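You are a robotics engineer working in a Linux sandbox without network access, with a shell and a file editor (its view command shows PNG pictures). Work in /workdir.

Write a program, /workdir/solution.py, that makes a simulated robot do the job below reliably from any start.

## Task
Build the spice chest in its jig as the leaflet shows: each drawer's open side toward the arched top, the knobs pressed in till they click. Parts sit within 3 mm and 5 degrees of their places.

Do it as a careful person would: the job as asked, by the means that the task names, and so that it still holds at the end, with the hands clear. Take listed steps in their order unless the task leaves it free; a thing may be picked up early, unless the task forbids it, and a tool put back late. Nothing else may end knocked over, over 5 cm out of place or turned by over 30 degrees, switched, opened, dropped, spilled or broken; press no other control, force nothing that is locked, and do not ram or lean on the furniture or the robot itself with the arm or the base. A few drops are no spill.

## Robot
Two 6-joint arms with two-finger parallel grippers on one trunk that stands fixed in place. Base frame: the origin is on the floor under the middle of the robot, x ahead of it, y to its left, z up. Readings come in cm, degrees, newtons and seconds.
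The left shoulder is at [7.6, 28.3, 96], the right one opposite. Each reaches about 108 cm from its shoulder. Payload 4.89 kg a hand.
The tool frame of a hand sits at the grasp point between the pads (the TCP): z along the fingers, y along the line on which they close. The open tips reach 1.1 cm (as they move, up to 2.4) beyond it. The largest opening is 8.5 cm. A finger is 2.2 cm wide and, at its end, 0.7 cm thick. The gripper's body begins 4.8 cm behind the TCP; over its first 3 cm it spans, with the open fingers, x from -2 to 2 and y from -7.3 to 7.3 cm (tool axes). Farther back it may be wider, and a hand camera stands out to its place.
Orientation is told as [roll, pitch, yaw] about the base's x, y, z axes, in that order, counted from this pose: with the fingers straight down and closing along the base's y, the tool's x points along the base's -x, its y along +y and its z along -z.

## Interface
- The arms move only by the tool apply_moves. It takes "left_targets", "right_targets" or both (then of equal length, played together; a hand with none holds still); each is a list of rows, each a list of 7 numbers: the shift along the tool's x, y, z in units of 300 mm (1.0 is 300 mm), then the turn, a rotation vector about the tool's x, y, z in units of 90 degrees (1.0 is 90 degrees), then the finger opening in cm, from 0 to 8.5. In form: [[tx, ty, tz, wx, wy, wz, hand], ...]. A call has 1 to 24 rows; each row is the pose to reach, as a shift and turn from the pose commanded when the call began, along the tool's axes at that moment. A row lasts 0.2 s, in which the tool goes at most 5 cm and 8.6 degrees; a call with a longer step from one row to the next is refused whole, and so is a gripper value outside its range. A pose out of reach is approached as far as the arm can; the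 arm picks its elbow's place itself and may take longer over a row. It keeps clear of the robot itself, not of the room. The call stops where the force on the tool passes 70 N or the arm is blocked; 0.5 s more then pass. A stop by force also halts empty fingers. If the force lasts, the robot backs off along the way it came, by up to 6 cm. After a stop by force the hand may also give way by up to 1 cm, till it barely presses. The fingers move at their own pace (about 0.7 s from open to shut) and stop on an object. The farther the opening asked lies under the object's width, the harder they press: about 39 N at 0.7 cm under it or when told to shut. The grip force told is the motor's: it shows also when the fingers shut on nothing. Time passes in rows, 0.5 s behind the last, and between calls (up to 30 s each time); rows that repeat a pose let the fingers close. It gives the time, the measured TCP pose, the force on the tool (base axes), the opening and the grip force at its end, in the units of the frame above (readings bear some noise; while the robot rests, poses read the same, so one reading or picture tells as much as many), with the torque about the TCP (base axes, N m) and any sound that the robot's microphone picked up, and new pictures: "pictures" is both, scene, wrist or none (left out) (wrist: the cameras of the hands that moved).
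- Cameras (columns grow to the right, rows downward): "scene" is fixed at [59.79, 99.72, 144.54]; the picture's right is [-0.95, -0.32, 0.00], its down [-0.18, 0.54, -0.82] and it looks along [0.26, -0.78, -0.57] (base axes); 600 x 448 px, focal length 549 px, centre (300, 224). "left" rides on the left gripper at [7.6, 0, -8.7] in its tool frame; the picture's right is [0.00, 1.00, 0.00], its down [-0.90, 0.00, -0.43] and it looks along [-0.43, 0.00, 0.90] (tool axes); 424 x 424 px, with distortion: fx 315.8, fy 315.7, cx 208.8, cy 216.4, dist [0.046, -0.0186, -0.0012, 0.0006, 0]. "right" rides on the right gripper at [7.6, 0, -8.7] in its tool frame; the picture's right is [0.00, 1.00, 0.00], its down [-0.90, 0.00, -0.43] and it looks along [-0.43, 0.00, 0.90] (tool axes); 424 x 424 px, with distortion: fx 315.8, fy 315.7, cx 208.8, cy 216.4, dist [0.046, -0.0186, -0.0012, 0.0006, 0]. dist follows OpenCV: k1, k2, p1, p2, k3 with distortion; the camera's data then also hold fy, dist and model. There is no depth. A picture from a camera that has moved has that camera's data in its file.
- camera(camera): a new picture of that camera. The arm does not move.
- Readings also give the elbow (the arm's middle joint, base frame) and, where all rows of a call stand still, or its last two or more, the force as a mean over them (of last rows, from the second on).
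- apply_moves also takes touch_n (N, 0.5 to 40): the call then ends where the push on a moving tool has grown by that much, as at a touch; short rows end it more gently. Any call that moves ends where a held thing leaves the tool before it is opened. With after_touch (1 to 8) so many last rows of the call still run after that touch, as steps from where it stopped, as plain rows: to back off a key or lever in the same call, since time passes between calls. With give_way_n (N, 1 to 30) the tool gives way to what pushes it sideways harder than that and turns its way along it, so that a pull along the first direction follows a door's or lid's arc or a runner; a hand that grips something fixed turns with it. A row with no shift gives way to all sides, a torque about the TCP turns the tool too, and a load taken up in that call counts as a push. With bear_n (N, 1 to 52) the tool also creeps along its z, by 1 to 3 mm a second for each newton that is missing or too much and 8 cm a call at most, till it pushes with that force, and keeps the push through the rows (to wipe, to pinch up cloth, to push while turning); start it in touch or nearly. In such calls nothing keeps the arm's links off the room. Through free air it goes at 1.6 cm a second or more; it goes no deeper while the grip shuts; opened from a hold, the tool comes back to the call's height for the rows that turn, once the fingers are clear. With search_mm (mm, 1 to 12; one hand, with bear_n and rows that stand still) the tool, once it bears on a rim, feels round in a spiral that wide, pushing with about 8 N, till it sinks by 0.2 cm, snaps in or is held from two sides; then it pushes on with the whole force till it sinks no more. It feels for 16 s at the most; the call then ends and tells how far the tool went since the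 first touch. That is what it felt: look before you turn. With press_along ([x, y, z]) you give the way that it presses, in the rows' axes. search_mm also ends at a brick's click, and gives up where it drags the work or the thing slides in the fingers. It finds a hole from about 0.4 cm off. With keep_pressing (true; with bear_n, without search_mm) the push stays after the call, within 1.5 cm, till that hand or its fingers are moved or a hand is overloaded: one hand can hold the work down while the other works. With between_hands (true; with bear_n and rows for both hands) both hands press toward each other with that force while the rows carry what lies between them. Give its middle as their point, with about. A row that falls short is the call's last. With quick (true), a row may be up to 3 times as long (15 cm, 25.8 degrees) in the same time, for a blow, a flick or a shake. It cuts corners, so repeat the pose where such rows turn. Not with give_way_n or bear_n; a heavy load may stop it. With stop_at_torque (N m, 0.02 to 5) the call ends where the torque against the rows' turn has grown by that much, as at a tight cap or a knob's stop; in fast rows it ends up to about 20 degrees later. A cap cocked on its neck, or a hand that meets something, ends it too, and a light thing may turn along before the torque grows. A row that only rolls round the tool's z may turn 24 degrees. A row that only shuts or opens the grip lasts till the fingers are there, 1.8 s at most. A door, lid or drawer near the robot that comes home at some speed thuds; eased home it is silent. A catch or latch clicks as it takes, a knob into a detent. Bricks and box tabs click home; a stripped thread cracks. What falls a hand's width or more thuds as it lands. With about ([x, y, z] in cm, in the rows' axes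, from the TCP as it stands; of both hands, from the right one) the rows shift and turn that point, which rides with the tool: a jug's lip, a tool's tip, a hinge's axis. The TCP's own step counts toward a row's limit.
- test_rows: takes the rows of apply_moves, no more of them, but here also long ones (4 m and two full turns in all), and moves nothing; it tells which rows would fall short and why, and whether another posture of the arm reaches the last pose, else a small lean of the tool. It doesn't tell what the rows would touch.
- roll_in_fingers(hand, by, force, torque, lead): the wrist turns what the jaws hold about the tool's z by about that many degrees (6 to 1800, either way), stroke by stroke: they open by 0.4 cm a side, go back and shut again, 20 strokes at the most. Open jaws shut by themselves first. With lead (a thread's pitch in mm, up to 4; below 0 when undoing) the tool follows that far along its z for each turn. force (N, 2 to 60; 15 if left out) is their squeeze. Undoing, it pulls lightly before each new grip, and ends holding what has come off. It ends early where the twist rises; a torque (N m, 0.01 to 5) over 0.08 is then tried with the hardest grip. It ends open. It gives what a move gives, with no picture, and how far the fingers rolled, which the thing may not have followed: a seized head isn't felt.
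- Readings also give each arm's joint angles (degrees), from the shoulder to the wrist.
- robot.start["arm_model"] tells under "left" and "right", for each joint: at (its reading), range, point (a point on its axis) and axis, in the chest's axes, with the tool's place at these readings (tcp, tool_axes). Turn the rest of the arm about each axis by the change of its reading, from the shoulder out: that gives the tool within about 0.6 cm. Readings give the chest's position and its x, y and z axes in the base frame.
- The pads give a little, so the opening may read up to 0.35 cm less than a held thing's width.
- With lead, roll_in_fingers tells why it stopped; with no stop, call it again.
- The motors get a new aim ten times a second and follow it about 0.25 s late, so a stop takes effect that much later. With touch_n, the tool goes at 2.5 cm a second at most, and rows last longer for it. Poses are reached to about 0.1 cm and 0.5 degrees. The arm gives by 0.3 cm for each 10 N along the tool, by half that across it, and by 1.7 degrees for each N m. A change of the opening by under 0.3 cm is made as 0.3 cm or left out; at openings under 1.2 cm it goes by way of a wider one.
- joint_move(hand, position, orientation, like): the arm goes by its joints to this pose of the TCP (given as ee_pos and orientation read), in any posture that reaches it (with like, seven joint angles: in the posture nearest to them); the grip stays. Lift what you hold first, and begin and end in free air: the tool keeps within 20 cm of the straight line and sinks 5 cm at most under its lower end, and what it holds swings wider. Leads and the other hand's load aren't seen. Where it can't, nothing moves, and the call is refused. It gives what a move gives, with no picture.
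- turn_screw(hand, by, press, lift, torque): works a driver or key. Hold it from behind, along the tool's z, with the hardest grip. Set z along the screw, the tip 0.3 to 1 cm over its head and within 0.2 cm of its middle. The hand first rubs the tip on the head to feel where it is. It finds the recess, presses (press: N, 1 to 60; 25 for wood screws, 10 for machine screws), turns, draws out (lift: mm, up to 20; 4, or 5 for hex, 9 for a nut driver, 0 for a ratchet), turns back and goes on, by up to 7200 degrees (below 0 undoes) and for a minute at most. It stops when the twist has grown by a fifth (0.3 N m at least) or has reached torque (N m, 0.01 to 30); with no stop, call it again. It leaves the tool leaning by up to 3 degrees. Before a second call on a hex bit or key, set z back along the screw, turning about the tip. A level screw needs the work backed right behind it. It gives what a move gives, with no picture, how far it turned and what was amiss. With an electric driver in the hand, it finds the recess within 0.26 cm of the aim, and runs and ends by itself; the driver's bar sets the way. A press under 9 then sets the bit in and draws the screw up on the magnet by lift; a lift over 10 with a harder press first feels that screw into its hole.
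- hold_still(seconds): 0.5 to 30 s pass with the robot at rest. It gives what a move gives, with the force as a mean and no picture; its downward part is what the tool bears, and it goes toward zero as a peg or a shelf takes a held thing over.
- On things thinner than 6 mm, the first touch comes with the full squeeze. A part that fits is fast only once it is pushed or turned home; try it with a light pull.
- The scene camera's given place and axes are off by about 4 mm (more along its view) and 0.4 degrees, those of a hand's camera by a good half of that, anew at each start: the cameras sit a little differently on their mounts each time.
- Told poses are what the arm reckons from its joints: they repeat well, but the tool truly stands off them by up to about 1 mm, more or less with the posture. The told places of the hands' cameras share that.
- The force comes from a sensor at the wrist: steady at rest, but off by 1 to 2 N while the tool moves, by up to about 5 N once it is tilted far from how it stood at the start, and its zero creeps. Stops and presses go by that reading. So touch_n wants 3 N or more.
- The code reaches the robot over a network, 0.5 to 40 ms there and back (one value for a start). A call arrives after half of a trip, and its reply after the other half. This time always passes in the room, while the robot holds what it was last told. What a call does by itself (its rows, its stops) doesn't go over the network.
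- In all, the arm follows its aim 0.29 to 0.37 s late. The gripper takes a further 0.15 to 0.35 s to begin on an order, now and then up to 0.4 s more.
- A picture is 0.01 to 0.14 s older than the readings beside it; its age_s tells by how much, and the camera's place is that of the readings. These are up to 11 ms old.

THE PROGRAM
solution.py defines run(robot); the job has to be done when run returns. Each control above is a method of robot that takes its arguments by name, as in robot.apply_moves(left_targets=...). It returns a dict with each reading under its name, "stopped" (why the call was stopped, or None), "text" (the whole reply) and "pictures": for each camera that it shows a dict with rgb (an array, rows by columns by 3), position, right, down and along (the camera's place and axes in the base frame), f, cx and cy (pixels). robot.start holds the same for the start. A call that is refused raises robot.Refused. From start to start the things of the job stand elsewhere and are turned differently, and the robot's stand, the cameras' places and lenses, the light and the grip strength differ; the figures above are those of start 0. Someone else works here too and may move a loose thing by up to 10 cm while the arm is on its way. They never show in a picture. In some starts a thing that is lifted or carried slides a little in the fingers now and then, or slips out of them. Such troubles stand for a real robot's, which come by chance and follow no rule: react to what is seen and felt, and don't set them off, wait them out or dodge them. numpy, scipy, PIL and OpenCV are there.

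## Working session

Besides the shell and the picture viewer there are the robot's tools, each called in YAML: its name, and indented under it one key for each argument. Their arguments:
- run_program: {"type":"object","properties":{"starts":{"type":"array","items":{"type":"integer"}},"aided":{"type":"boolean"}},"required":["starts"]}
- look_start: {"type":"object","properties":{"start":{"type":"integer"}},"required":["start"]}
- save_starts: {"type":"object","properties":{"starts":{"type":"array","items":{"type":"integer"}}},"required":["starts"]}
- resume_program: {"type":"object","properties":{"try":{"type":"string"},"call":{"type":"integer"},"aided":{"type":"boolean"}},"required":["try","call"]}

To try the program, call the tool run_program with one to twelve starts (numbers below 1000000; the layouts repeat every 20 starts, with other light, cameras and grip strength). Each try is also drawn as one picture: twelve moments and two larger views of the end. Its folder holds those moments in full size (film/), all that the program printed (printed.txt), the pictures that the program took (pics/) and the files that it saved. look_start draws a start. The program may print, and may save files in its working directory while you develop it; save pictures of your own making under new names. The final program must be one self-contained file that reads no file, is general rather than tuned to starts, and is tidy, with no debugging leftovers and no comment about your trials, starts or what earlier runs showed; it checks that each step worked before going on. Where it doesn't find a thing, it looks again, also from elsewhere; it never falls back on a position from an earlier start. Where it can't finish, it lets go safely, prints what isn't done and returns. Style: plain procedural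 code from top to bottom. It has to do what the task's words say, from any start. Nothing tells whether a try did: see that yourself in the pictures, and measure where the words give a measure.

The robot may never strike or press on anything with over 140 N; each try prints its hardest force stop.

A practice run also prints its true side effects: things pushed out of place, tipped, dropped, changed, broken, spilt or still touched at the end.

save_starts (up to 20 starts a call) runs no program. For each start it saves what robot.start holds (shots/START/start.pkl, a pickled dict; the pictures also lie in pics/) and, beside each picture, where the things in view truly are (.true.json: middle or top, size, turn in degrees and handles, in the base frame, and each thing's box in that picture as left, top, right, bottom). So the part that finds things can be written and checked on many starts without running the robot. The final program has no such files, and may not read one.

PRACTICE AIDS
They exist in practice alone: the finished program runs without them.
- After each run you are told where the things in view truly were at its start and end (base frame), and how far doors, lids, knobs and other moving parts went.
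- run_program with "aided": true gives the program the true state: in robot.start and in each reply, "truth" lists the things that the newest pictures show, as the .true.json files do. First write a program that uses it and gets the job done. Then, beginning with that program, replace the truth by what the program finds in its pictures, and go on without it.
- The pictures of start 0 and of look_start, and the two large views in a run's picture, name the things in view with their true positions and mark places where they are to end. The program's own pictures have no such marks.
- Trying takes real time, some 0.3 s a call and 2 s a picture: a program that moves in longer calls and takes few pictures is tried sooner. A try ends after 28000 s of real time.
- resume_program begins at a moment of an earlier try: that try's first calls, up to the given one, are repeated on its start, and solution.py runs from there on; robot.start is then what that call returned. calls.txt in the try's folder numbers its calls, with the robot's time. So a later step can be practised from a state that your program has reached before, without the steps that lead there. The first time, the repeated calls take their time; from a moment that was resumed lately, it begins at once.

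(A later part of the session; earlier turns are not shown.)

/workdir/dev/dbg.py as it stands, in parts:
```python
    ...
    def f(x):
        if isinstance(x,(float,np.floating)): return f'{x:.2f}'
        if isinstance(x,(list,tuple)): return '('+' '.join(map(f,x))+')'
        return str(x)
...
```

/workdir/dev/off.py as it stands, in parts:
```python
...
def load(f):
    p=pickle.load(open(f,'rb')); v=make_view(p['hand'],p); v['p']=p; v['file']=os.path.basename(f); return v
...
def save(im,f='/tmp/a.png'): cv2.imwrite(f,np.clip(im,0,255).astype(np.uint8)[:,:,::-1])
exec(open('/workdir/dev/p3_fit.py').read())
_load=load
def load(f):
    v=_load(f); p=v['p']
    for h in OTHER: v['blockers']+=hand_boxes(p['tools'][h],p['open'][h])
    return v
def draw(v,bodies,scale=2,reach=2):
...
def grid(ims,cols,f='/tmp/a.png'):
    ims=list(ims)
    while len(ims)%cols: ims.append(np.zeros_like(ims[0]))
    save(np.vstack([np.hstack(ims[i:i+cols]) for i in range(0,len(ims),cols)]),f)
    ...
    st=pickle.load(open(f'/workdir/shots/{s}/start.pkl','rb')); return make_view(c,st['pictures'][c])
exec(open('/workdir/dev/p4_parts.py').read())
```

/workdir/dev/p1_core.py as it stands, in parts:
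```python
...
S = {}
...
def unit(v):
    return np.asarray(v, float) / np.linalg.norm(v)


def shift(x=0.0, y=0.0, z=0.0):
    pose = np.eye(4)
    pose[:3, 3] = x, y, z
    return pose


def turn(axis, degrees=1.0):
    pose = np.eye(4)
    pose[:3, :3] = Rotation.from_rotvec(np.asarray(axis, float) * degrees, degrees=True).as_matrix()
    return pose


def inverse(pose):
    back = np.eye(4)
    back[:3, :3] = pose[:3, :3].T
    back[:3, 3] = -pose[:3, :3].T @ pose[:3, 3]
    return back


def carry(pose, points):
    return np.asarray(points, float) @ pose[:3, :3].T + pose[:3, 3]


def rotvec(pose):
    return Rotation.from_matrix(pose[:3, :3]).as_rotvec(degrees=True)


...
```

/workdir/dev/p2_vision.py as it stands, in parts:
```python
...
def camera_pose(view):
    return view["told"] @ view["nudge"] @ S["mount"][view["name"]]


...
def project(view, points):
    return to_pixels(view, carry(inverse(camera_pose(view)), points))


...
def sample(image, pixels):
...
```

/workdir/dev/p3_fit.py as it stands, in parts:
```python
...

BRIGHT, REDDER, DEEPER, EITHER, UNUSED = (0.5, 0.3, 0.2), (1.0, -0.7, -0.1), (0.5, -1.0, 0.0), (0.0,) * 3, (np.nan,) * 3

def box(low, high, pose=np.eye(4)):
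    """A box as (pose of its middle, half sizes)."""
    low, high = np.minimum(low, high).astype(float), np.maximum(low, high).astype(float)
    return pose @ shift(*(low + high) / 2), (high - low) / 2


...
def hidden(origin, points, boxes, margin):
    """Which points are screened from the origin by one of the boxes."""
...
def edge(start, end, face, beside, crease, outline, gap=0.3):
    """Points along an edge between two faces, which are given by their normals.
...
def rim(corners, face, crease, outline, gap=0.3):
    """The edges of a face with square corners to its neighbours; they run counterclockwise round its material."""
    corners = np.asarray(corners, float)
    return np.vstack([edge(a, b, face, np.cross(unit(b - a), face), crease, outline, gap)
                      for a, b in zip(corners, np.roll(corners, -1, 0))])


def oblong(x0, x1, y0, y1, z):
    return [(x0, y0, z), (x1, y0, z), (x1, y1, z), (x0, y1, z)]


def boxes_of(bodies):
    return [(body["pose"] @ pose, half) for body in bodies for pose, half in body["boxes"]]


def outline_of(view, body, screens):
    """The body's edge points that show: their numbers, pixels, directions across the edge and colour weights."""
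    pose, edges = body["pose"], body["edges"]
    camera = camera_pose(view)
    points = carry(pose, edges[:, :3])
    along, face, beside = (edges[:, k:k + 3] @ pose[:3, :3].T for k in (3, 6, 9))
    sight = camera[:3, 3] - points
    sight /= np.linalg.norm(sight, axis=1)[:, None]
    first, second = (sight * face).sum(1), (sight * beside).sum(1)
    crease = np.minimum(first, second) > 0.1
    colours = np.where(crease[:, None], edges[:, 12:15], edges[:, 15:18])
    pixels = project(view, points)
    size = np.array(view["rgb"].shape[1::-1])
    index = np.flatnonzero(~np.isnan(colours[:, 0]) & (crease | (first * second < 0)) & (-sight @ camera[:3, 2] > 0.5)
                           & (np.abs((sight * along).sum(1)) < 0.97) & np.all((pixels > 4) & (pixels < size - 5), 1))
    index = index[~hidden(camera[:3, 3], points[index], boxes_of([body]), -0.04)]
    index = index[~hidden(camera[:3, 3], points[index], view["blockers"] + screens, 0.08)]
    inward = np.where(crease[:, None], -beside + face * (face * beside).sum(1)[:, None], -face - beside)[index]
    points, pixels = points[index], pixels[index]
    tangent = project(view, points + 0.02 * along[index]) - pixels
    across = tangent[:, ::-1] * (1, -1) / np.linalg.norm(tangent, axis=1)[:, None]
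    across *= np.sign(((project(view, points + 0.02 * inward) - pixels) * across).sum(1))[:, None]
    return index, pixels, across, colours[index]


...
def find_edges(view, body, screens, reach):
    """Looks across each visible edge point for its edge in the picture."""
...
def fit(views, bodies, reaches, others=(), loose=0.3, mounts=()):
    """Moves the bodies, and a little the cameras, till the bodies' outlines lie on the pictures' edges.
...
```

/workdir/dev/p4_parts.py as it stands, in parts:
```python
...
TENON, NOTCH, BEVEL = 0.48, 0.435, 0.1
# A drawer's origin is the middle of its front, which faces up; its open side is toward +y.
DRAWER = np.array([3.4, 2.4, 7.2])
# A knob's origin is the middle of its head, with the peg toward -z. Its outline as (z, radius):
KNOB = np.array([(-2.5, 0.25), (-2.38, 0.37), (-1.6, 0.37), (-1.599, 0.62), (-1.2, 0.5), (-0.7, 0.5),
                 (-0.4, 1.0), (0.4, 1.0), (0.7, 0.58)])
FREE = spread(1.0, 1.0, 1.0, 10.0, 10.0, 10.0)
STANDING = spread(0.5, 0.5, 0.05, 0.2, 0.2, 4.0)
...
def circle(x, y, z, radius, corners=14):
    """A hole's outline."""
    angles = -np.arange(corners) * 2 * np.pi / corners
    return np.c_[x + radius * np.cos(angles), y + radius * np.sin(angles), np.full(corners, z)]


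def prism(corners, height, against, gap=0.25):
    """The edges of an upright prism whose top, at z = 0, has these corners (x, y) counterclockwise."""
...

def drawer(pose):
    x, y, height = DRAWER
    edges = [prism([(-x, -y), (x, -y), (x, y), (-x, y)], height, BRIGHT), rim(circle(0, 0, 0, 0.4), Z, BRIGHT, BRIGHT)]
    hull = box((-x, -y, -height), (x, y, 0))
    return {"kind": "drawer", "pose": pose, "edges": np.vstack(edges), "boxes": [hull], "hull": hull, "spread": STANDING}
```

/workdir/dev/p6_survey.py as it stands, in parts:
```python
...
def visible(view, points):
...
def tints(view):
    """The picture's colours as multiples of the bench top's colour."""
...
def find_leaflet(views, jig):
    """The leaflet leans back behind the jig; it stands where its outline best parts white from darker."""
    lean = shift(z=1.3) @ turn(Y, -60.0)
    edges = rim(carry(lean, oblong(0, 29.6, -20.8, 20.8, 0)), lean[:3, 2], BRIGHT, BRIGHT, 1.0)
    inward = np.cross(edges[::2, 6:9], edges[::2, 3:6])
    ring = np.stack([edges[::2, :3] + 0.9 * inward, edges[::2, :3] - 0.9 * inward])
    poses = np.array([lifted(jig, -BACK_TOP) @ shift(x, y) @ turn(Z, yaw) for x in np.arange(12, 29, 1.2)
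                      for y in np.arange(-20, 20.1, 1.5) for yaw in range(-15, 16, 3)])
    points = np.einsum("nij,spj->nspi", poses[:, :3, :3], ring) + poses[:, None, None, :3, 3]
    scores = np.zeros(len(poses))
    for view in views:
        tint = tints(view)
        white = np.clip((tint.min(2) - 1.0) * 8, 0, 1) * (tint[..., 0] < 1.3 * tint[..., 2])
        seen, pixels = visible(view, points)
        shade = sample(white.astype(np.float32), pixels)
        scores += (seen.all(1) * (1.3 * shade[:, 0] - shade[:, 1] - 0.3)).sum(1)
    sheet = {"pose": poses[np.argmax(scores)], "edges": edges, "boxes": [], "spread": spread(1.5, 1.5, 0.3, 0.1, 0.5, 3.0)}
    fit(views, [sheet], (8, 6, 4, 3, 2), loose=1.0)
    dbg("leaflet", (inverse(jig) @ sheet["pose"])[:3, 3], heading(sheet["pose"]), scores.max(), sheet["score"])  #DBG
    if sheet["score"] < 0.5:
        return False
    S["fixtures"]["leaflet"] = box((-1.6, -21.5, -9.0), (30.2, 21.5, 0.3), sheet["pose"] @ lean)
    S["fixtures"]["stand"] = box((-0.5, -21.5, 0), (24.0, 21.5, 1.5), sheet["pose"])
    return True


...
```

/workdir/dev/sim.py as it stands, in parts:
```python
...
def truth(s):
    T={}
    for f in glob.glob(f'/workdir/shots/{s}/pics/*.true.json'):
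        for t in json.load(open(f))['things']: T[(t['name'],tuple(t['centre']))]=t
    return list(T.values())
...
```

run_program:
  starts: [3,14,17,9,12,16]
  aided: true

```text
start 3: the program ran to its end; ended at 118 s after 58 calls; force stops 0; side effects: none; picture: runs/015_start3/film.png
truly, at the start (base frame, cm): divider middle [71.1, 26.8, 78.4], turned -74.0 degrees; side board middle [74.8, 27.8, 78.7], turned -74.0 degrees; divider middle [78.6, 28.9, 78.4], turned 106.0 degrees; side board middle [82.3, 30.0, 78.7], turned 106.0 degrees; end board middle [86.1, 31.1, 78.4], turned -74.0 degrees; notched shelf board middle [89.8, 32.2, 78.4], turned -74.0 degrees; end board middle [93.6, 33.3, 78.4], turned 106.0 degrees; spice drawer middle [68.0, -42.8, 77.6], turned 46.0 degrees; spice drawer middle [89.4, -20.0, 77.6], turned 82.0 degrees; spice drawer middle [69.6, -8.8, 77.6], turned 19.0 degrees; spice drawer middle [89.7, -48.3, 77.6], turned 86.0 degrees; spice drawer middle [108.7, -25.9, 77.6], turned -122.0 degrees; spice drawer middle [81.9, -47.3, 77.6], turned 85.0 degrees; turned knob middle [92.8, -37.9, 75.0], turned 140.0 degrees; turned knob middle [62.3, -23.7, 75.6], turned 35.0 degrees; turned knob middle [89.5, -32.5, 75.0], turned 149.0 degrees
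truly, at the end (base frame, cm): divider middle [71.1, 26.8, 78.4], turned -74.0 degrees; side board middle [74.8, 27.8, 78.7], turned -74.0 degrees; divider middle [78.6, 28.9, 78.4], turned 106.0 degrees; side board middle [82.3, 30.0, 78.7], turned 106.0 degrees; end board middle [86.1, 31.1, 78.4], turned -74.0 degrees; notched shelf board middle [89.8, 32.2, 78.4], turned -74.0 degrees; end board middle [93.6, 33.3, 78.4], turned 106.0 degrees; spice drawer middle [68.0, -42.8, 77.6], turned 46.0 degrees; spice drawer middle [89.4, -20.0, 77.6], turned 82.0 degrees; spice drawer middle [69.6, -8.8, 77.6], turned 19.0 degrees; spice drawer middle [89.7, -48.3, 77.6], turned 86.0 degrees; spice drawer middle [108.7, -25.9, 77.6], turned -122.0 degrees; spice drawer middle [81.9, -47.3, 77.6], turned 85.0 degrees; turned knob middle [92.8, -37.9, 75.0], turned 140.0 degrees; turned knob middle [62.3, -23.7, 75.6], turned 35.0 degrees; turned knob middle [89.5, -32.5, 75.0], turned 149.0 degrees

start 14: the program ran to its end; ended at 114 s after 57 calls; force stops 0; side effects: none; picture: runs/015_start14/film.png
truly, at the start (base frame, cm): divider middle [66.3, 30.2, 78.4], turned -82.0 degrees; side board middle [70.2, 30.8, 78.7], turned -82.0 degrees; divider middle [74.0, 31.4, 78.4], turned 98.0 degrees; side board middle [77.9, 31.9, 78.7], turned 98.0 degrees; end board middle [81.7, 32.5, 78.4], turned -82.0 degrees; notched shelf board middle [85.6, 33.1, 78.4], turned -82.0 degrees; end board middle [89.5, 33.6, 78.4], turned 98.0 degrees; spice drawer middle [72.7, -54.0, 77.6], turned -73.0 degrees; spice drawer middle [104.5, -21.7, 77.6], turned 140.0 degrees; spice drawer middle [66.4, -43.1, 77.6], turned 95.0 degrees; spice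 drawer middle [96.6, -47.6, 77.6], turned -97.0 degrees; spice drawer middle [69.8, -17.5, 77.6], turned 67.0 degrees; spice drawer middle [107.0, -36.6, 77.6], turned -16.0 degrees; turned knob middle [63.1, -30.3, 75.6], turned -2.0 degrees; turned knob middle [76.3, -30.0, 75.0], turned 99.0 degrees; turned knob middle [98.7, -55.4, 75.0], turned -70.0 degrees
truly, at the end (base frame, cm): divider middle [66.3, 30.2, 78.4], turned -82.0 degrees; side board middle [70.2, 30.8, 78.7], turned -82.0 degrees; divider middle [74.0, 31.4, 78.4], turned 98.0 degrees; side board middle [77.9, 31.9, 78.7], turned 98.0 degrees; end board middle [81.7, 32.5, 78.4], turned -82.0 degrees; notched shelf board middle [85.6, 33.1, 78.4], turned -82.0 degrees; end board middle [89.5, 33.6, 78.4], turned 98.0 degrees; spice drawer middle [72.7, -54.0, 77.6], turned -73.0 degrees; spice drawer middle [104.5, -21.7, 77.6], turned 140.0 degrees; spice drawer middle [66.4, -43.1, 77.6], turned 95.0 degrees; spice drawer middle [96.6, -47.6, 77.6], turned -97.0 degrees; spice drawer middle [69.8, -17.5, 77.6], turned 67.0 degrees; spice drawer middle [107.0, -36.6, 77.6], turned -16.0 degrees; turned knob middle [76.3, -30.0, 75.0], turned 99.0 degrees; turned knob middle [98.7, -55.4, 75.0], turned -70.0 degrees; turned knob middle [83.4, -23.5, 74.8], turned 147.0 degrees

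start 17: the program ran to its end; ended at 116 s after 57 calls; force stops 0; side effects: none; picture: runs/015_start17/film.png
truly, at the start (base frame, cm): divider middle [69.9, 33.3, 78.4], turned -98.0 degrees; side board middle [73.8, 32.7, 78.7], turned -98.0 degrees; divider middle [77.6, 32.1, 78.4], turned 82.0 degrees; side board middle [81.5, 31.6, 78.7], turned 82.0 degrees; end board middle [85.4, 31.0, 78.4], turned -98.0 degrees; notched shelf board middle [89.2, 30.4, 78.4], turned -98.0 degrees; end board middle [93.1, 29.9, 78.4], turned 82.0 degrees; spice drawer middle [83.5, -23.8, 77.6], turned -145.0 degrees; spice drawer middle [64.5, -37.5, 77.6], turned 84.0 degrees; spice drawer middle [89.3, -35.4, 77.6], turned 13.0 degrees; spice drawer middle [93.3, -25.4, 77.6], turned -90.0 degrees; spice drawer middle [74.9, -48.3, 77.6], turned 148.0 degrees; spice drawer middle [109.4, -46.5, 77.6], turned -143.0 degrees; turned knob middle [91.1, -49.6, 75.0], turned -162.0 degrees; turned knob middle [74.2, -17.0, 75.9], turned 163.0 degrees; turned knob middle [87.0, -42.4, 75.0], turned 12.0 degrees
truly, at the end (base frame, cm): divider middle [69.9, 33.3, 78.4], turned -98.0 degrees; side board middle [73.8, 32.7, 78.7], turned -98.0 degrees; divider middle [77.6, 32.1, 78.4], turned 82.0 degrees; side board middle [81.5, 31.6, 78.7], turned 82.0 degrees; end board middle [85.4, 31.0, 78.4], turned -98.0 degrees; notched shelf board middle [89.2, 30.4, 78.4], turned -98.0 degrees; end board middle [93.1, 29.9, 78.4], turned 82.0 degrees; spice drawer middle [83.5, -23.8, 77.6], turned -145.0 degrees; spice drawer middle [64.5, -37.5, 77.6], turned 84.0 degrees; spice drawer middle [89.3, -35.4, 77.6], turned 13.0 degrees;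 spice drawer middle [93.3, -25.4, 77.6], turned -90.0 degrees; spice drawer middle [74.9, -48.3, 77.6], turned 148.0 degrees; spice drawer middle [109.4, -46.5, 77.6], turned -143.0 degrees; turned knob middle [91.1, -49.6, 75.0], turned -162.0 degrees; turned knob middle [74.2, -17.0, 75.9], turned 163.0 degrees; turned knob middle [87.0, -42.4, 75.0], turned 12.0 degrees

start 9: the program ran to its end; ended at 111 s after 57 calls; force stops 0; side effects: none; picture: runs/015_start9/film.png
truly, at the start (base frame, cm): divider middle [65.9, 43.9, 78.4], turned -102.0 degrees; side board middle [69.7, 43.0, 78.7], turned -102.0 degrees; divider middle [73.5, 42.2, 78.4], turned 78.0 degrees; side board middle [77.3, 41.3, 78.7], turned 78.0 degrees; end board middle [81.1, 40.5, 78.4], turned -102.0 degrees; notched shelf board middle [84.9, 39.7, 78.4], turned -102.0 degrees; end board middle [88.7, 38.8, 78.4], turned 78.0 degrees; spice drawer middle [65.1, -5.2, 77.6], turned 179.0 degrees; spice drawer middle [105.6, -42.1, 77.6], turned 165.0 degrees; spice drawer middle [92.2, -25.9, 77.6], turned -175.0 degrees; spice drawer middle [103.0, -26.6, 77.6], turned -73.0 degrees; spice drawer middle [76.9, -39.3, 77.6], turned -28.0 degrees; spice drawer middle [88.9, -43.7, 77.6], turned -147.0 degrees; turned knob middle [75.4, -26.2, 75.0], turned -27.0 degrees; turned knob middle [100.8, -17.5, 75.0], turned 142.0 degrees; turned knob middle [70.9, 6.3, 74.8], turned -29.0 degrees
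truly, at the end (base frame, cm): divider middle [65.9, 43.9, 78.4], turned -102.0 degrees; side board middle [69.7, 43.0, 78.7], turned -102.0 degrees; divider middle [73.5, 42.2, 78.4], turned 78.0 degrees; side board middle [77.3, 41.3, 78.7], turned 78.0 degrees; end board middle [81.1, 40.5, 78.4], turned -102.0 degrees; notched shelf board middle [84.9, 39.7, 78.4], turned -102.0 degrees; end board middle [88.7, 38.8, 78.4], turned 78.0 degrees; spice drawer middle [65.1, -5.2, 77.6], turned 179.0 degrees; spice drawer middle [105.6, -42.1, 77.6], turned 165.0 degrees; spice drawer middle [103.0, -26.6, 77.6], turned -73.0 degrees; spice drawer middle [76.9, -39.3, 77.6], turned -28.0 degrees; spice drawer middle [88.9, -43.7, 77.6], turned -147.0 degrees; turned knob middle [75.4, -26.2, 75.0], turned -27.0 degrees; turned knob middle [100.8, -17.5, 75.0], turned 142.0 degrees; turned knob middle [70.9, 6.3, 74.8], turned -29.0 degrees; turned knob middle [69.9, -14.3, 75.0], turned 60.0 degrees

start 12: the program ran to its end; ended at 115 s after 58 calls; force stops 0; side effects: none; picture: runs/015_start12/film.png
truly, at the start (base frame, cm): divider middle [75.8, 39.9, 78.4], turned -78.0 degrees; side board middle [79.6, 40.7, 78.7], turned -78.0 degrees; divider middle [83.4, 41.6, 78.4], turned 102.0 degrees; side board middle [87.3, 42.4, 78.7], turned 102.0 degrees; end board middle [91.1, 43.2, 78.4], turned -78.0 degrees; notched shelf board middle [94.9, 44.1, 78.4], turned -78.0 degrees; end board middle [98.7, 44.9, 78.4], turned 102.0 degrees; spice drawer middle [89.8, -26.4, 77.6], turned -178.0 degrees; spice drawer middle [69.1, -3.0, 77.6], turned 85.0 degrees; spice drawer middle [110.4, -24.8, 77.6], turned -154.0 degrees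; spice drawer middle [67.3, 13.0, 77.6], turned 60.0 degrees; spice drawer middle [94.3, -12.9, 77.6], turned -40.0 degrees; spice drawer middle [71.5, -37.5, 77.6], turned -10.0 degrees; turned knob middle [71.3, 4.7, 75.0], turned 162.0 degrees; turned knob middle [82.8, -23.0, 75.0], turned 138.0 degrees; turned knob middle [65.1, -22.9, 75.0], turned -10.0 degrees
truly, at the end (base frame, cm): divider middle [75.8, 39.9, 78.4], turned -78.0 degrees; side board middle [79.6, 40.7, 78.7], turned -78.0 degrees; divider middle [83.4, 41.6, 78.4], turned 102.0 degrees; side board middle [87.3, 42.4, 78.7], turned 102.0 degrees; end board middle [91.1, 43.2, 78.4], turned -78.0 degrees; notched shelf board middle [94.9, 44.1, 78.4], turned -78.0 degrees; end board middle [98.7, 44.9, 78.4], turned 102.0 degrees; spice drawer middle [89.8, -26.4, 77.6], turned -178.0 degrees; spice drawer middle [69.1, -3.0, 77.6], turned 85.0 degrees; spice drawer middle [110.4, -24.8, 77.6], turned -154.0 degrees; spice drawer middle [67.3, 13.0, 77.6], turned 60.0 degrees; spice drawer middle [94.3, -12.9, 77.6], turned -40.0 degrees; spice drawer middle [71.5, -37.5, 77.6], turned -10.0 degrees; turned knob middle [71.3, 4.7, 75.0], turned 162.0 degrees; turned knob middle [82.8, -23.0, 75.0], turned 138.0 degrees; turned knob middle [65.1, -22.9, 75.0], turned -10.0 degrees

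start 16: the program ran to its end; ended at 118 s after 58 calls; force stops 0; side effects: none; picture: runs/015_start16/film.png
truly, at the start (base frame, cm): divider middle [71.0, 32.5, 78.4], turned -80.0 degrees; side board middle [74.9, 33.2, 78.7], turned -80.0 degrees; divider middle [78.7, 33.9, 78.4], turned 100.0 degrees; side board middle [82.5, 34.6, 78.7], turned 100.0 degrees; end board middle [86.4, 35.3, 78.4], turned -80.0 degrees; notched shelf board middle [90.2, 36.0, 78.4], turned -80.0 degrees; end board middle [94.1, 36.7, 78.4], turned 100.0 degrees; spice drawer middle [67.4, 9.9, 77.6], turned 164.0 degrees; spice drawer middle [68.2, -12.7, 77.6], turned 157.0 degrees; spice drawer middle [83.8, -38.3, 77.6], turned -105.0 degrees; spice drawer middle [86.3, -17.8, 77.6], turned 170.0 degrees; spice drawer middle [104.2, -30.2, 77.6], turned -2.0 degrees; spice drawer middle [95.6, -40.8, 77.6], turned 19.0 degrees; turned knob middle [65.3, -26.6, 75.6], turned -119.0 degrees; turned knob middle [102.8, -42.5, 75.0], turned -61.0 degrees; turned knob middle [63.2, -31.3, 75.0], turned -107.0 degrees
truly, at the end (base frame, cm): divider middle [71.0, 32.5, 78.4], turned -80.0 degrees; side board middle [74.9, 33.2, 78.7], turned -80.0 degrees; divider middle [78.7, 33.9, 78.4], turned 100.0 degrees; side board middle [82.5, 34.6, 78.7], turned 100.0 degrees; end board middle [86.4, 35.3, 78.4], turned -80.0 degrees; notched shelf board middle [90.2, 36.0, 78.4], turned -80.0 degrees; end board middle [94.1, 36.7, 78.4], turned 100.0 degrees; spice drawer middle [67.4, 9.9, 77.6], turned 164.0 degrees; spice drawer middle [68.2, -12.7, 77.6], turned 157.0 degrees; spice drawer middle [83.8, -38.3, 77.6], turned -105.0 degrees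; spice drawer middle [86.3, -17.8, 77.6], turned 170.0 degrees; spice drawer middle [104.2, -30.2, 77.6], turned -2.0 degrees; spice drawer middle [95.6, -40.8, 77.6], turned 19.0 degrees; turned knob middle [65.3, -26.6, 75.6], turned -119.0 degrees; turned knob middle [102.8, -42.5, 75.0], turned -61.0 degrees; turned knob middle [63.2, -31.3, 75.0], turned -107.0 degrees
```

```bash
cd /workdir/dev; grep -h "over\|close" ../runs/015_start3/log.txt | cut -c1-80; cat > /tmp/t.py <<'E'
exec(open('/workdir/dev/off.py').read())
ims=[]
for s in (3,17):
    for n in (14,15,16,17):
        ims.append(load(f'/workdir/runs/015_start{s}/v{n:03d}.pkl')['rgb'][::-1,::-1])
grid(ims,4)
E
python3 /tmp/t.py
```

```text
70s p14 over True
72s p15 over True
75s p16 over True
78s p17 over True
80s p18 close spice drawer (68.00 -42.80 77.60) 46.00 0 True
84s p19 close spice drawer (68.00 -42.80 77.60) 46.00 0 True
88s p20 close spice drawer (89.40 -20.00 77.60) 82.00 0 True
92s p21 close spice drawer (89.40 -20.00 77.60) 82.00 0 True
96s p22 close turned knob (92.80 -37.90 75.00) 140.00 90 True
100s p23 close turned knob (92.80 -37.90 75.00) 140.00 90 True
105s p24 close turned knob (62.30 -23.70 75.60) 35.00 0 True
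109s p25 close turned knob (62.30 -23.70 75.60) 35.00 0 True
114s p26 close turned knob (89.50 -32.50 75.00) 149.00 90 True
118s p27 close turned knob (89.50 -32.50 75.00) 149.00 90 True
```

View /tmp/a.png

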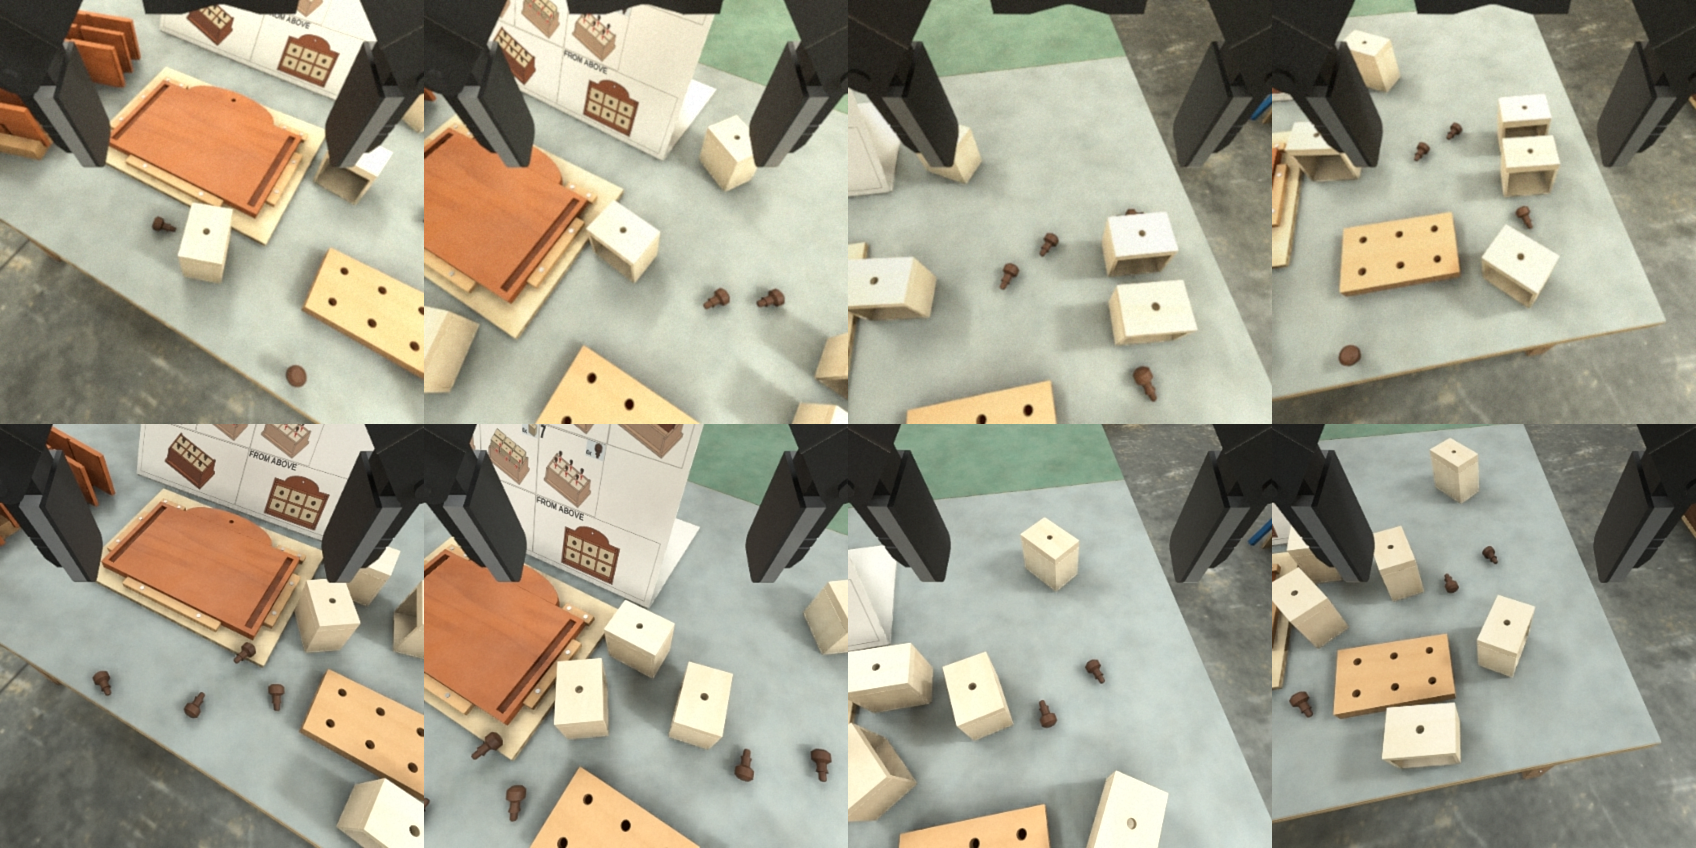

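```bash
cd /workdir/dev; cat > /tmp/t.py <<'E'
exec(open('/workdir/dev/off.py').read())
ims=[]
for s,n in ((3,18),(3,19),(3,21),(12,19),(3,22),(3,24),(17,24),(9,26)):
    im=load(f'/workdir/runs/015_start{s}/v{n:03d}.pkl')['rgb'][::-1,::-1]
    r=105 if n<22 else 50
    ims.append(cv2.resize(im[208-r:208+r,214-r:214+r],(440,440),interpolation=cv2.INTER_CUBIC))
grid(ims,4)
E
python3 /tmp/t.py
```

```text
(no output)
```

View /tmp/a.png

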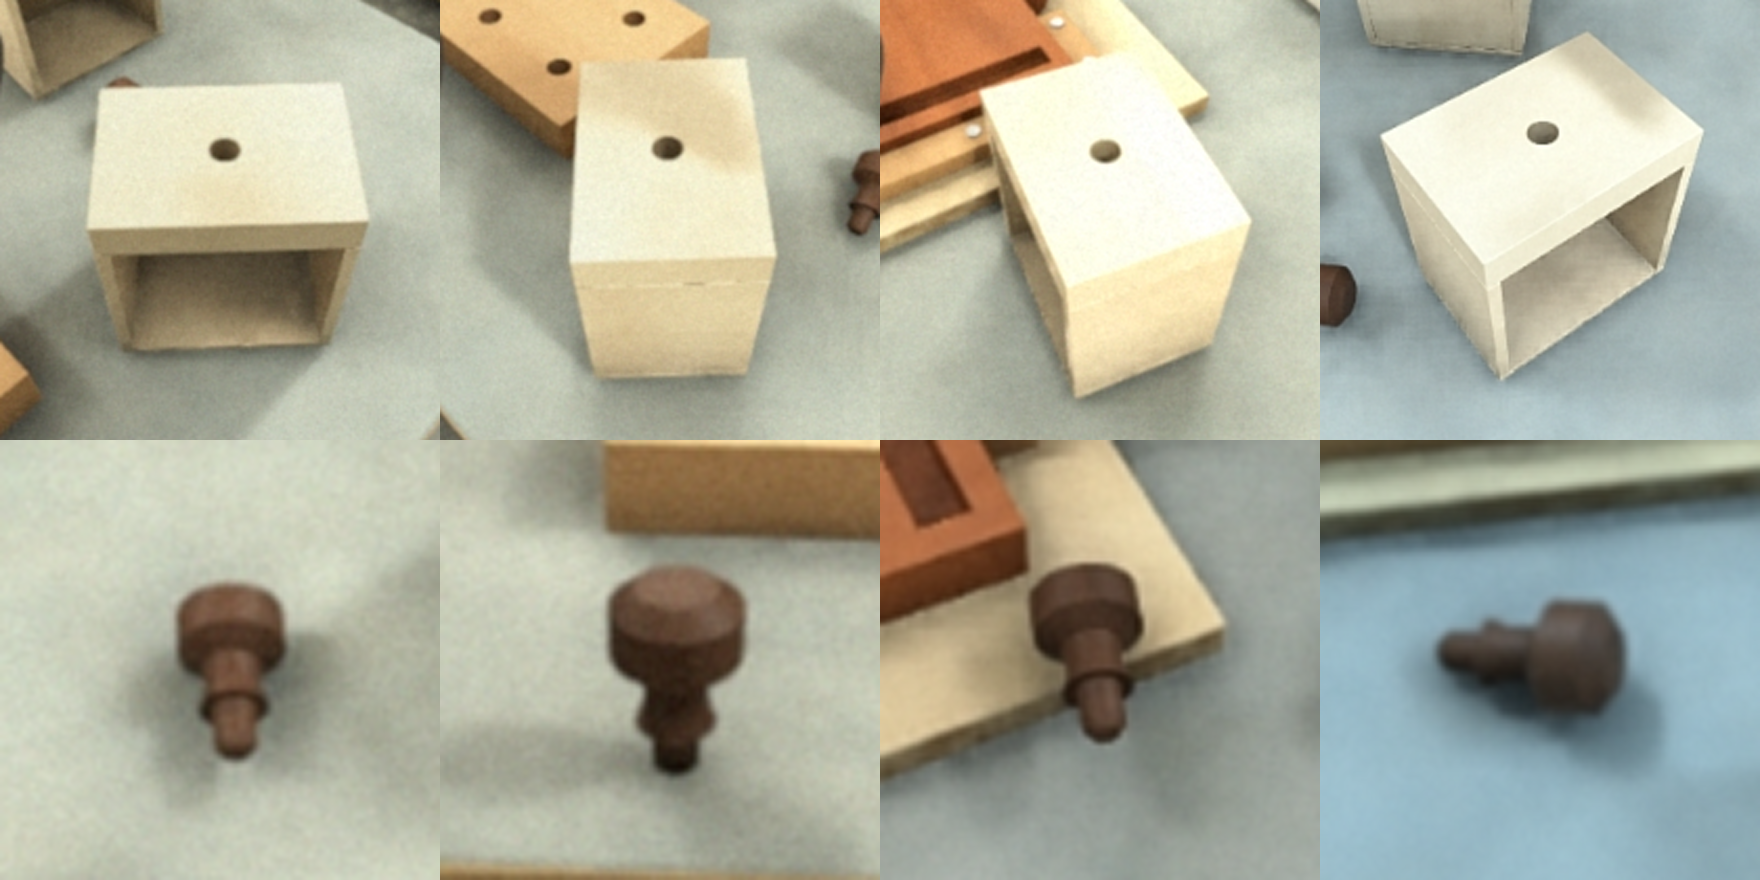

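```bash
cd /workdir/dev; cat > data.py <<'E'
exec(open('/workdir/dev/sim.py').read())
def run_views(s,ns,d='015'):
    vs=[load(f'/workdir/runs/{d}_start{s}/v{n:03d}.pkl') for n in ns]; S['mount']=vs[-1]['p']['mount']; return vs
def true_drawers(s): return [shift(t['centre'][0],t['centre'][1],81.2)@turn(Z,t['yaw']) for t in truth(s%20) if t['name']=='spice drawer']
def true_knobs(s):
    out=[]
    for t in truth(s%20):
        if 'knob' in t['name']: out.append(shift(*t['centre'])@turn(Z,t['yaw'])@turn(Y,-t['tilt'])@shift(z=0.9))
    return out
E
cat > /tmp/t.py <<'E'
exec(open('/workdir/dev/data.py').read())
for s in (3,14,17,9,12,16):
    vs=run_views(s,range(14,28)); acc={}
    D=[drawer(p) for p in true_drawers(s)]; scr=boxes_of(D)
    for v in vs:
        T=tints(v); c=camera_pose(v)[:3,3]
        def add(k,P):
            P=np.array(P); ok,px=visible(v,P); ok&=~hidden(c,P,scr,-0.05)
            acc.setdefault(k,[]).extend(sample(T,px[ok]))
        for d in D:
            add('top',carry(d['pose'],[(x,y,0) for x in(-2,2) for y in(-1.5,1.5)]))
            add('side',carry(d['pose'],[(x,0,z) for x in(-3.4,3.4) for z in(-2,-5)]+[(0,-2.4,-4)]))
            add('open',carry(d['pose'],[(0,2.4,-2.5),(0,2.4,-4)]))
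            add('hole',carry(d['pose'],[(0,0,0)]))
        for k in true_knobs(s): add('knob',carry(k,[(0,0,0),(0,0,-1)]))
        add('bench',[(x,y,74) for x in (61,75,100) for y in (-10,-30,-45)])
        add('jig',carry(v['p']['back'],[(-10,-15,-1.5),(11,-15,-1.5)]))
    print(s,S['bench colour','right'])
    for k,l in acc.items():
        l=np.array(l); f=np.c_[l[:,1],l[:,0]/l[:,1],l[:,0]/l[:,2]]
        print('  %-6s'%k,' '.join('%s %.2f %.2f %.2f'%(n,*np.percentile(f[:,i],(5,50,95))) for i,n in enumerate(('G','R/G','R/B'))))
E
python3 /tmp/t.py
```

```text
3 [201.246 205.994 186.938]
  top    G 1.14 1.23 1.26 R/G 1.02 1.02 1.06 R/B 0.95 1.01 1.13
  side   G 0.79 0.97 1.17 R/G 1.05 1.12 1.15 R/B 1.17 1.29 1.36
  open   G 0.33 0.52 0.73 R/G 1.13 1.15 1.23 R/B 1.33 1.37 1.62
  hole   G 0.32 0.49 0.61 R/G 1.12 1.18 1.25 R/B 1.28 1.50 1.79
  knob   G 0.28 0.39 0.48 R/G 1.34 1.38 1.47 R/B 1.51 1.63 1.87
  bench  G 0.62 1.02 1.14 R/G 0.99 1.00 1.20 R/B 0.99 1.00 1.55
  jig    G 1.06 1.16 1.24 R/G 1.02 1.07 1.12 R/B 1.08 1.22 1.32
14 [145.733 160.494 156.826]
  top    G 1.20 1.40 1.49 R/G 1.10 1.12 1.13 R/B 1.19 1.26 1.29
  side   G 0.82 0.98 1.24 R/G 1.10 1.13 1.15 R/B 1.22 1.32 1.39
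  open   G 0.55 0.72 1.00 R/G 1.09 1.14 1.16 R/B 1.28 1.32 1.38
  hole   G 0.20 0.64 1.04 R/G 1.10 1.14 1.19 R/B 1.20 1.36 1.54
  knob   G 0.26 0.37 0.50 R/G 1.31 1.38 1.42 R/B 1.48 1.64 1.79
  bench  G 0.85 0.99 1.08 R/G 0.99 1.00 1.06 R/B 0.98 0.99 1.15
  jig    G 1.04 1.13 1.37 R/G 1.14 1.16 1.17 R/B 1.36 1.42 1.47
17 [175.13  183.832 175.689]
  top    G 1.28 1.35 1.45 R/G 1.05 1.08 1.12 R/B 1.08 1.17 1.25
  side   G 0.74 0.96 1.19 R/G 1.11 1.14 1.18 R/B 1.25 1.33 1.46
  open   G 0.20 0.72 1.13 R/G 1.11 1.15 1.23 R/B 1.25 1.34 1.67
  hole   G 0.36 0.46 0.66 R/G 1.13 1.18 1.23 R/B 1.35 1.45 1.59
  knob   G 0.29 0.36 0.46 R/G 1.33 1.39 1.47 R/B 1.52 1.67 1.87
  bench  G 0.60 1.03 1.17 R/G 1.00 1.01 1.28 R/B 0.99 1.01 1.70
  jig    G 1.06 1.14 1.27 R/G 1.15 1.16 1.16 R/B 1.37 1.40 1.42
9 [158.157 190.853 197.504]
  top    G 1.20 1.32 1.37 R/G 1.10 1.13 1.20 R/B 1.17 1.22 1.27
  side   G 0.61 0.91 1.17 R/G 1.10 1.13 1.15 R/B 1.20 1.32 1.38
  open   G 0.40 0.89 1.03 R/G 1.09 1.11 1.19 R/B 1.19 1.26 1.52
  hole   G 0.28 0.48 0.86 R/G 1.07 1.13 1.21 R/B 1.17 1.34 1.66
  knob   G 0.25 0.42 0.47 R/G 1.07 1.33 1.39 R/B 1.11 1.50 1.69
  bench  G 0.47 0.92 1.15 R/G 0.97 0.99 1.23 R/B 0.96 0.98 1.60
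  jig    G 1.08 1.24 1.37 R/G 1.09 1.15 1.20 R/B 1.22 1.31 1.44
12 [162.72  178.062 178.103]
  top    G 1.25 1.32 1.45 R/G 1.09 1.10 1.12 R/B 1.13 1.20 1.28
  side   G 0.78 1.02 1.29 R/G 1.11 1.13 1.17 R/B 1.23 1.30 1.41
  open   G 0.34 0.83 0.95 R/G 1.13 1.14 1.19 R/B 1.29 1.32 1.52
  hole   G 0.45 0.59 0.77 R/G 1.13 1.15 1.18 R/B 1.32 1.38 1.44
  knob   G 0.25 0.40 0.52 R/G 1.34 1.42 1.49 R/B 1.53 1.73 1.89
  bench  G 0.79 1.05 1.17 R/G 0.99 1.00 1.03 R/B 0.98 1.00 1.06
  jig    G 0.97 1.06 1.22 R/G 1.15 1.17 1.17 R/B 1.38 1.42 1.46
16 [149.728 172.729 176.41 ]
  top    G 1.24 1.36 1.47 R/G 1.08 1.11 1.12 R/B 1.16 1.22 1.27
  side   G 0.77 0.92 1.20 R/G 1.10 1.13 1.17 R/B 1.22 1.30 1.43
  open   G 0.37 0.77 1.06 R/G 1.10 1.14 1.19 R/B 1.23 1.33 1.47
  hole   G 0.40 0.48 0.69 R/G 1.11 1.16 1.20 R/B 1.29 1.40 1.49
  knob   G 0.28 0.43 0.54 R/G 1.32 1.39 1.42 R/B 1.46 1.63 1.78
  bench  G 0.59 1.04 1.21 R/G 0.99 1.00 1.30 R/B 0.98 1.00 1.75
  jig    G 1.04 1.18 1.28 R/G 1.13 1.16 1.16 R/B 1.33 1.41 1.42
```

```bash
cd /workdir/dev; python3 - <<'E'
s=open('p4_parts.py').read()
a=s.index('def drawer(')
new='''def drawer(pose):
    x, y, height = DRAWER
    edges = [prism([(-x, -y), (x, -y), (x, y), (-x, y)], height, CREAMER), rim(circle(0, 0, 0, HOLE), Z, BRIGHT, BRIGHT),
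             rim(oblong(-x, x, -y, y, BEVEL - height)[::-1], -Z, EITHER, CREAMER, 0.35),
             rim([(a, y, b) for a, b, _ in oblong(WALL - x, x - WALL, WALL - height, -PLATE, 0)], Y, BRIGHT, BRIGHT)]
    hull = box((-x, -y, -height), (x, y, 0))
    return {"kind": "drawer", "pose": pose, "edges": np.vstack(edges), "boxes": [hull], "hull": hull, "spread": STANDING}


def knob(pose):
    """The turned knob as 24 flat facets all round; only its outline against the background is used."""
    slopes = [unit((z1 - z0, 0, r0 - r1)) for (z0, r0), (z1, r1) in zip(KNOB, KNOB[1:])]
    left, right = turn(Z, -7.5), turn(Z, 7.5)
    rows = [edge((r0, 0, z0), (r1, 0, z1), carry(left, normal), carry(right, normal), UNUSED, DARK, 0.15)
            for (z0, r0), (z1, r1), normal in zip(KNOB, KNOB[1:], slopes) if z1 - z0 > 0.2]
    rows += [edge((r, -0.13 * r, z), (r, 0.13 * r, z), below, above, UNUSED, DARK)[:1]
             for (z, r), below, above in zip(KNOB, [-Z] + slopes, slopes + [Z]) if np.cross(above, below)[1] > 0.1]
    rows = np.vstack(rows)
    edges = [np.c_[carry(turn(Z, yaw), rows[:, :12].reshape(-1, 3)).reshape(-1, 12), rows[:, 12:]] for yaw in range(0, 360, 15)]
    boxes = [box((-0.92 * r, -0.38 * r, z0), (0.92 * r, 0.38 * r, z1), turn(Z, yaw))
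             for r, z0, z1 in ((1.0, -0.4, 0.4), (0.5, -1.6, 0.7), (0.37, -2.38, -1.6)) for yaw in (0, 45, 90, 135)]
    return {"kind": "knob", "pose": pose, "edges": np.vstack(edges), "boxes": boxes, "spread": FREE,
            "hull": box((-0.9, -0.9, -2.5), (0.9, 0.9, 0.7))}


def block(pose):
    """The empty knob holder that lies among the parts."""
    x, y, height = BLOCK
    hull = box((-x, -y, -height), (x, y, 0))
    return {"kind": "block", "pose": pose, "edges": prism([(-x, -y), (x, -y), (x, y), (-x, y)], height, CREAMER),
            "boxes": [hull], "hull": hull, "spread": STANDING}
'''
s=s[:a]+new
s=s.replace('''DRAWER = np.array([3.4, 2.4, 7.2])''','''DRAWER, WALL, PLATE, HOLE = (3.4, 2.4, 7.2), 0.3, 1.2, 0.4
BLOCK = (4.15, 7.0, 2.1)''')
open('p4_parts.py','w').write(s)
s=open('p3_fit.py').read()
s=s.replace('''BRIGHT, REDDER, DEEPER, EITHER, UNUSED = (0.5, 0.3, 0.2), (1.0, -0.7, -0.1), (0.5, -1.0, 0.0), (0.0,) * 3, (np.nan,) * 3''','''# Colour weights (red, green, blue) under which one side of an edge is the brighter.
BRIGHT, DARK, EITHER, UNUSED = (0.5, 0.3, 0.2), (-0.2, -0.5, -0.3), (0.0,) * 3, (np.nan,) * 3
REDDER, DEEPER, CREAMER = (1.0, -0.7, -0.1), (0.5, -1.0, 0.0), (1.0, 0.0, -0.7)''')
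s=s.replace('''    index = index[~hidden(camera[:3, 3], points[index], boxes_of([body]), -0.04)]
''','''    behind = 5.0 * sight[index] * (body["kind"] == "knob")
    index = index[~hidden(camera[:3, 3], points[index] - behind, boxes_of([body]), -0.04)]
''')
open('p3_fit.py','w').write(s)
s=open('p6_survey.py').read()
s=s.replace('sheet = {"pose"','sheet = {"kind": "leaflet", "pose"')
open('p6_survey.py','w').write(s)
E
cat > /tmp/t.py <<'E'
exec(open('/workdir/dev/data.py').read())
ims=[]
for s in (3,14,17,9,12,16):
    D=[drawer(p) for p in true_drawers(s)]; K=[knob(p) for p in true_knobs(s)]
    for i,(b,n) in enumerate(zip(D[:2]+K,(18,20,22,24,26))):
        vs=run_views(s,(n,n+1)); p0=b['pose']; oth=[o for o in D if o is not b]
        fit(vs,[b],(5,4,3,2,1.5),oth)
        e=inverse(p0)@b['pose']; print(s,b['kind'],'%.2f'%b['score'],int(b['seen']),e[:3,3],rotvec(e),end=' ')
        if b['kind']=='drawer':
            E=b['edges']; g=np.array(['hole' if np.hypot(*e[:2])<.5 else ('x' if abs(e[0])>3.39 else 'y') if e[2]>-.01 else 'plate' if abs(e[2]+1.2)<.01 and abs(e[3])>.9 else 'foot' if e[2]<-7.05 else 'wall' if abs(abs(e[0])-3.1)<.01 and abs(e[5])>.9 else 'other' for e in E])
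            acc={}
            for v in vs:
                idx,t,a,w=find_edges(v,b,boxes_of(oth),2); P=carry(b['pose'],E[idx,:3]); dist=np.linalg.norm(P-camera_pose(v)[:3,3],axis=1)
                m=-((t-project(v,P))*a).sum(1)*dist/316
                for k,mm,ww in zip(g[idx],m,w):
                    if ww>.3: acc.setdefault(k,[]).append(mm)
            print({str(k):round(float(np.median(l)),3) for k,l in sorted(acc.items())},end='')
        print()
        if s in(3,9) and i in(0,2,3,4):
            im=draw(vs[0],[b],4); r=400 if i<2 else 200; ims.append(cv2.resize(im[832-r:832+r,856-r:856+r],(440,440),interpolation=cv2.INTER_AREA))
grid(ims,4)
E
python3 /tmp/t.py
```

```text
3 drawer 0.74 446 [ 0.142 -0.017 -0.002] [-0.081 -0.247  0.278] {'foot': -0.055, 'hole': 0.0, 'other': -0.001, 'plate': -0.004, 'wall': 0.079, 'x': 0.005, 'y': 0.007}
3 drawer 0.63 525 [ 0.089 -0.057 -0.004] [-0.128 -0.102  0.452] {'foot': -0.009, 'hole': 0.004, 'other': 0.008, 'plate': -0.003, 'wall': 0.059, 'x': 0.083, 'y': 0.01}
3 knob 0.92 164 [-0.06  -0.109  0.021] [ 0.01  -1.104 -7.529] 
3 knob 0.90 146 [ 0.128 -0.001  0.034] [-0.022 -0.455 -2.535] 
3 knob 0.92 159 [-0.06  -0.148  0.048] [-0.106 -0.232 -7.201] 
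14 drawer 0.98 350 [0.02  0.182 0.035] [ 0.213 -0.232  0.456] {'foot': -0.018, 'hole': 0.01, 'other': -0.004, 'x': 0.003, 'y': 0.003}
14 drawer 0.81 547 [-0.059 -0.116  0.038] [-0.104  0.237 -0.253] {'foot': -0.038, 'hole': 0.012, 'other': 0.002, 'plate': -0.003, 'wall': 0.06, 'x': 0.003, 'y': 0.001}
14 knob 0.58 126 [0.127 0.045 0.098] [-1.177  0.441 -0.978] 
14 knob 0.59 186 [ 0.04  -0.178  0.038] [0.276 1.434 2.295] 
14 knob 0.90 145 [-0.013  0.141 -0.009] [ 0.416 -0.162 -1.853] 
17 drawer 0.86 467 [-0.079  0.092 -0.007] [ 0.035  0.15  -0.205] {'foot': -0.027, 'hole': -0.01, 'other': -0.002, 'plate': -0.005, 'wall': 0.035, 'x': -0.001, 'y': 0.001}
17 drawer 0.77 604 [-0.031 -0.09  -0.046] [-0.264 -0.135 -0.255] {'foot': -0.01, 'hole': -0.008, 'other': -0.003, 'plate': -0.003, 'wall': 0.036, 'x': 0.001, 'y': 0.001}
17 knob 0.96 166 [0.082 0.104 0.081] [-0.412 -0.878 -1.056] 
17 knob 0.93 159 [ 0.018 -0.017  0.129] [ 0.886 -0.606 -2.853] 
17 knob 0.96 180 [ 0.125 -0.122 -0.04 ] [-0.1    1.375 -6.134] 
9 drawer 0.82 426 [ 0.13  -0.057  0.024] [-0.227  0.076 -0.212] {'foot': -0.022, 'hole': 0.008, 'other': 0.004, 'plate': -0.01, 'wall': 0.085, 'x': 0.001, 'y': 0.008}
9 drawer 0.84 473 [ 0.11  -0.094  0.019] [-0.175  0.256 -0.026] {'foot': -0.005, 'hole': 0.014, 'other': -0.003, 'plate': 0.003, 'wall': 0.067, 'x': 0.003, 'y': 0.005}
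9 knob 0.68 165 [0.022 0.082 0.05 ] [-0.751  0.582 -0.599] 
9 knob 0.94 174 [-0.064 -0.103 -0.079] [ 0.433 -1.175 -8.619] 
9 knob 0.24 148 [-0.246 -0.082 -0.247] [-0.185  2.935 -0.561] 
12 drawer 0.90 522 [-0.1    0.1   -0.022] [-0.049  0.166 -0.685] {'foot': -0.01, 'hole': -0.01, 'other': -0.001, 'plate': -0.011, 'wall': 0.06, 'x': -0.0, 'y': 0.001}
12 drawer 0.84 427 [-0.116 -0.061  0.003] [-0.08  -0.133  0.16 ] {'foot': -0.041, 'hole': -0.012, 'other': -0.001, 'plate': -0.018, 'wall': 0.08, 'x': 0.001, 'y': 0.003}
12 knob 0.93 122 [0.017 0.05  0.126] [ 0.343 -0.41  -6.696] 
12 knob 0.96 161 [0.052 0.073 0.072] [ 0.698 -0.918 -7.596] 
12 knob 0.96 170 [ 0.034 -0.089 -0.119] [-0.991 -0.489 -4.752] 
16 drawer 0.86 457 [0.05  0.008 0.019] [-0.048 -0.047 -0.011] {'foot': -0.02, 'hole': -0.003, 'other': 0.001, 'plate': -0.005, 'wall': 0.055, 'x': 0.004, 'y': 0.006}
16 drawer 0.80 446 [0.061 0.015 0.025] [-0.141 -0.043  0.537] {'foot': -0.014, 'hole': -0.003, 'other': 0.003, 'plate': -0.009, 'wall': 0.086, 'x': 0.003, 'y': 0.004}
16 knob 0.84 129 [-0.043 -0.067  0.038] [ 0.473  0.322 -5.747] 
16 knob 0.97 124 [-0.015 -0.06   0.05 ] [1.738 0.527 5.515] 
16 knob 0.94 162 [-0.035 -0.01   0.124] [-0.117 -0.266 -3.312] 
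```

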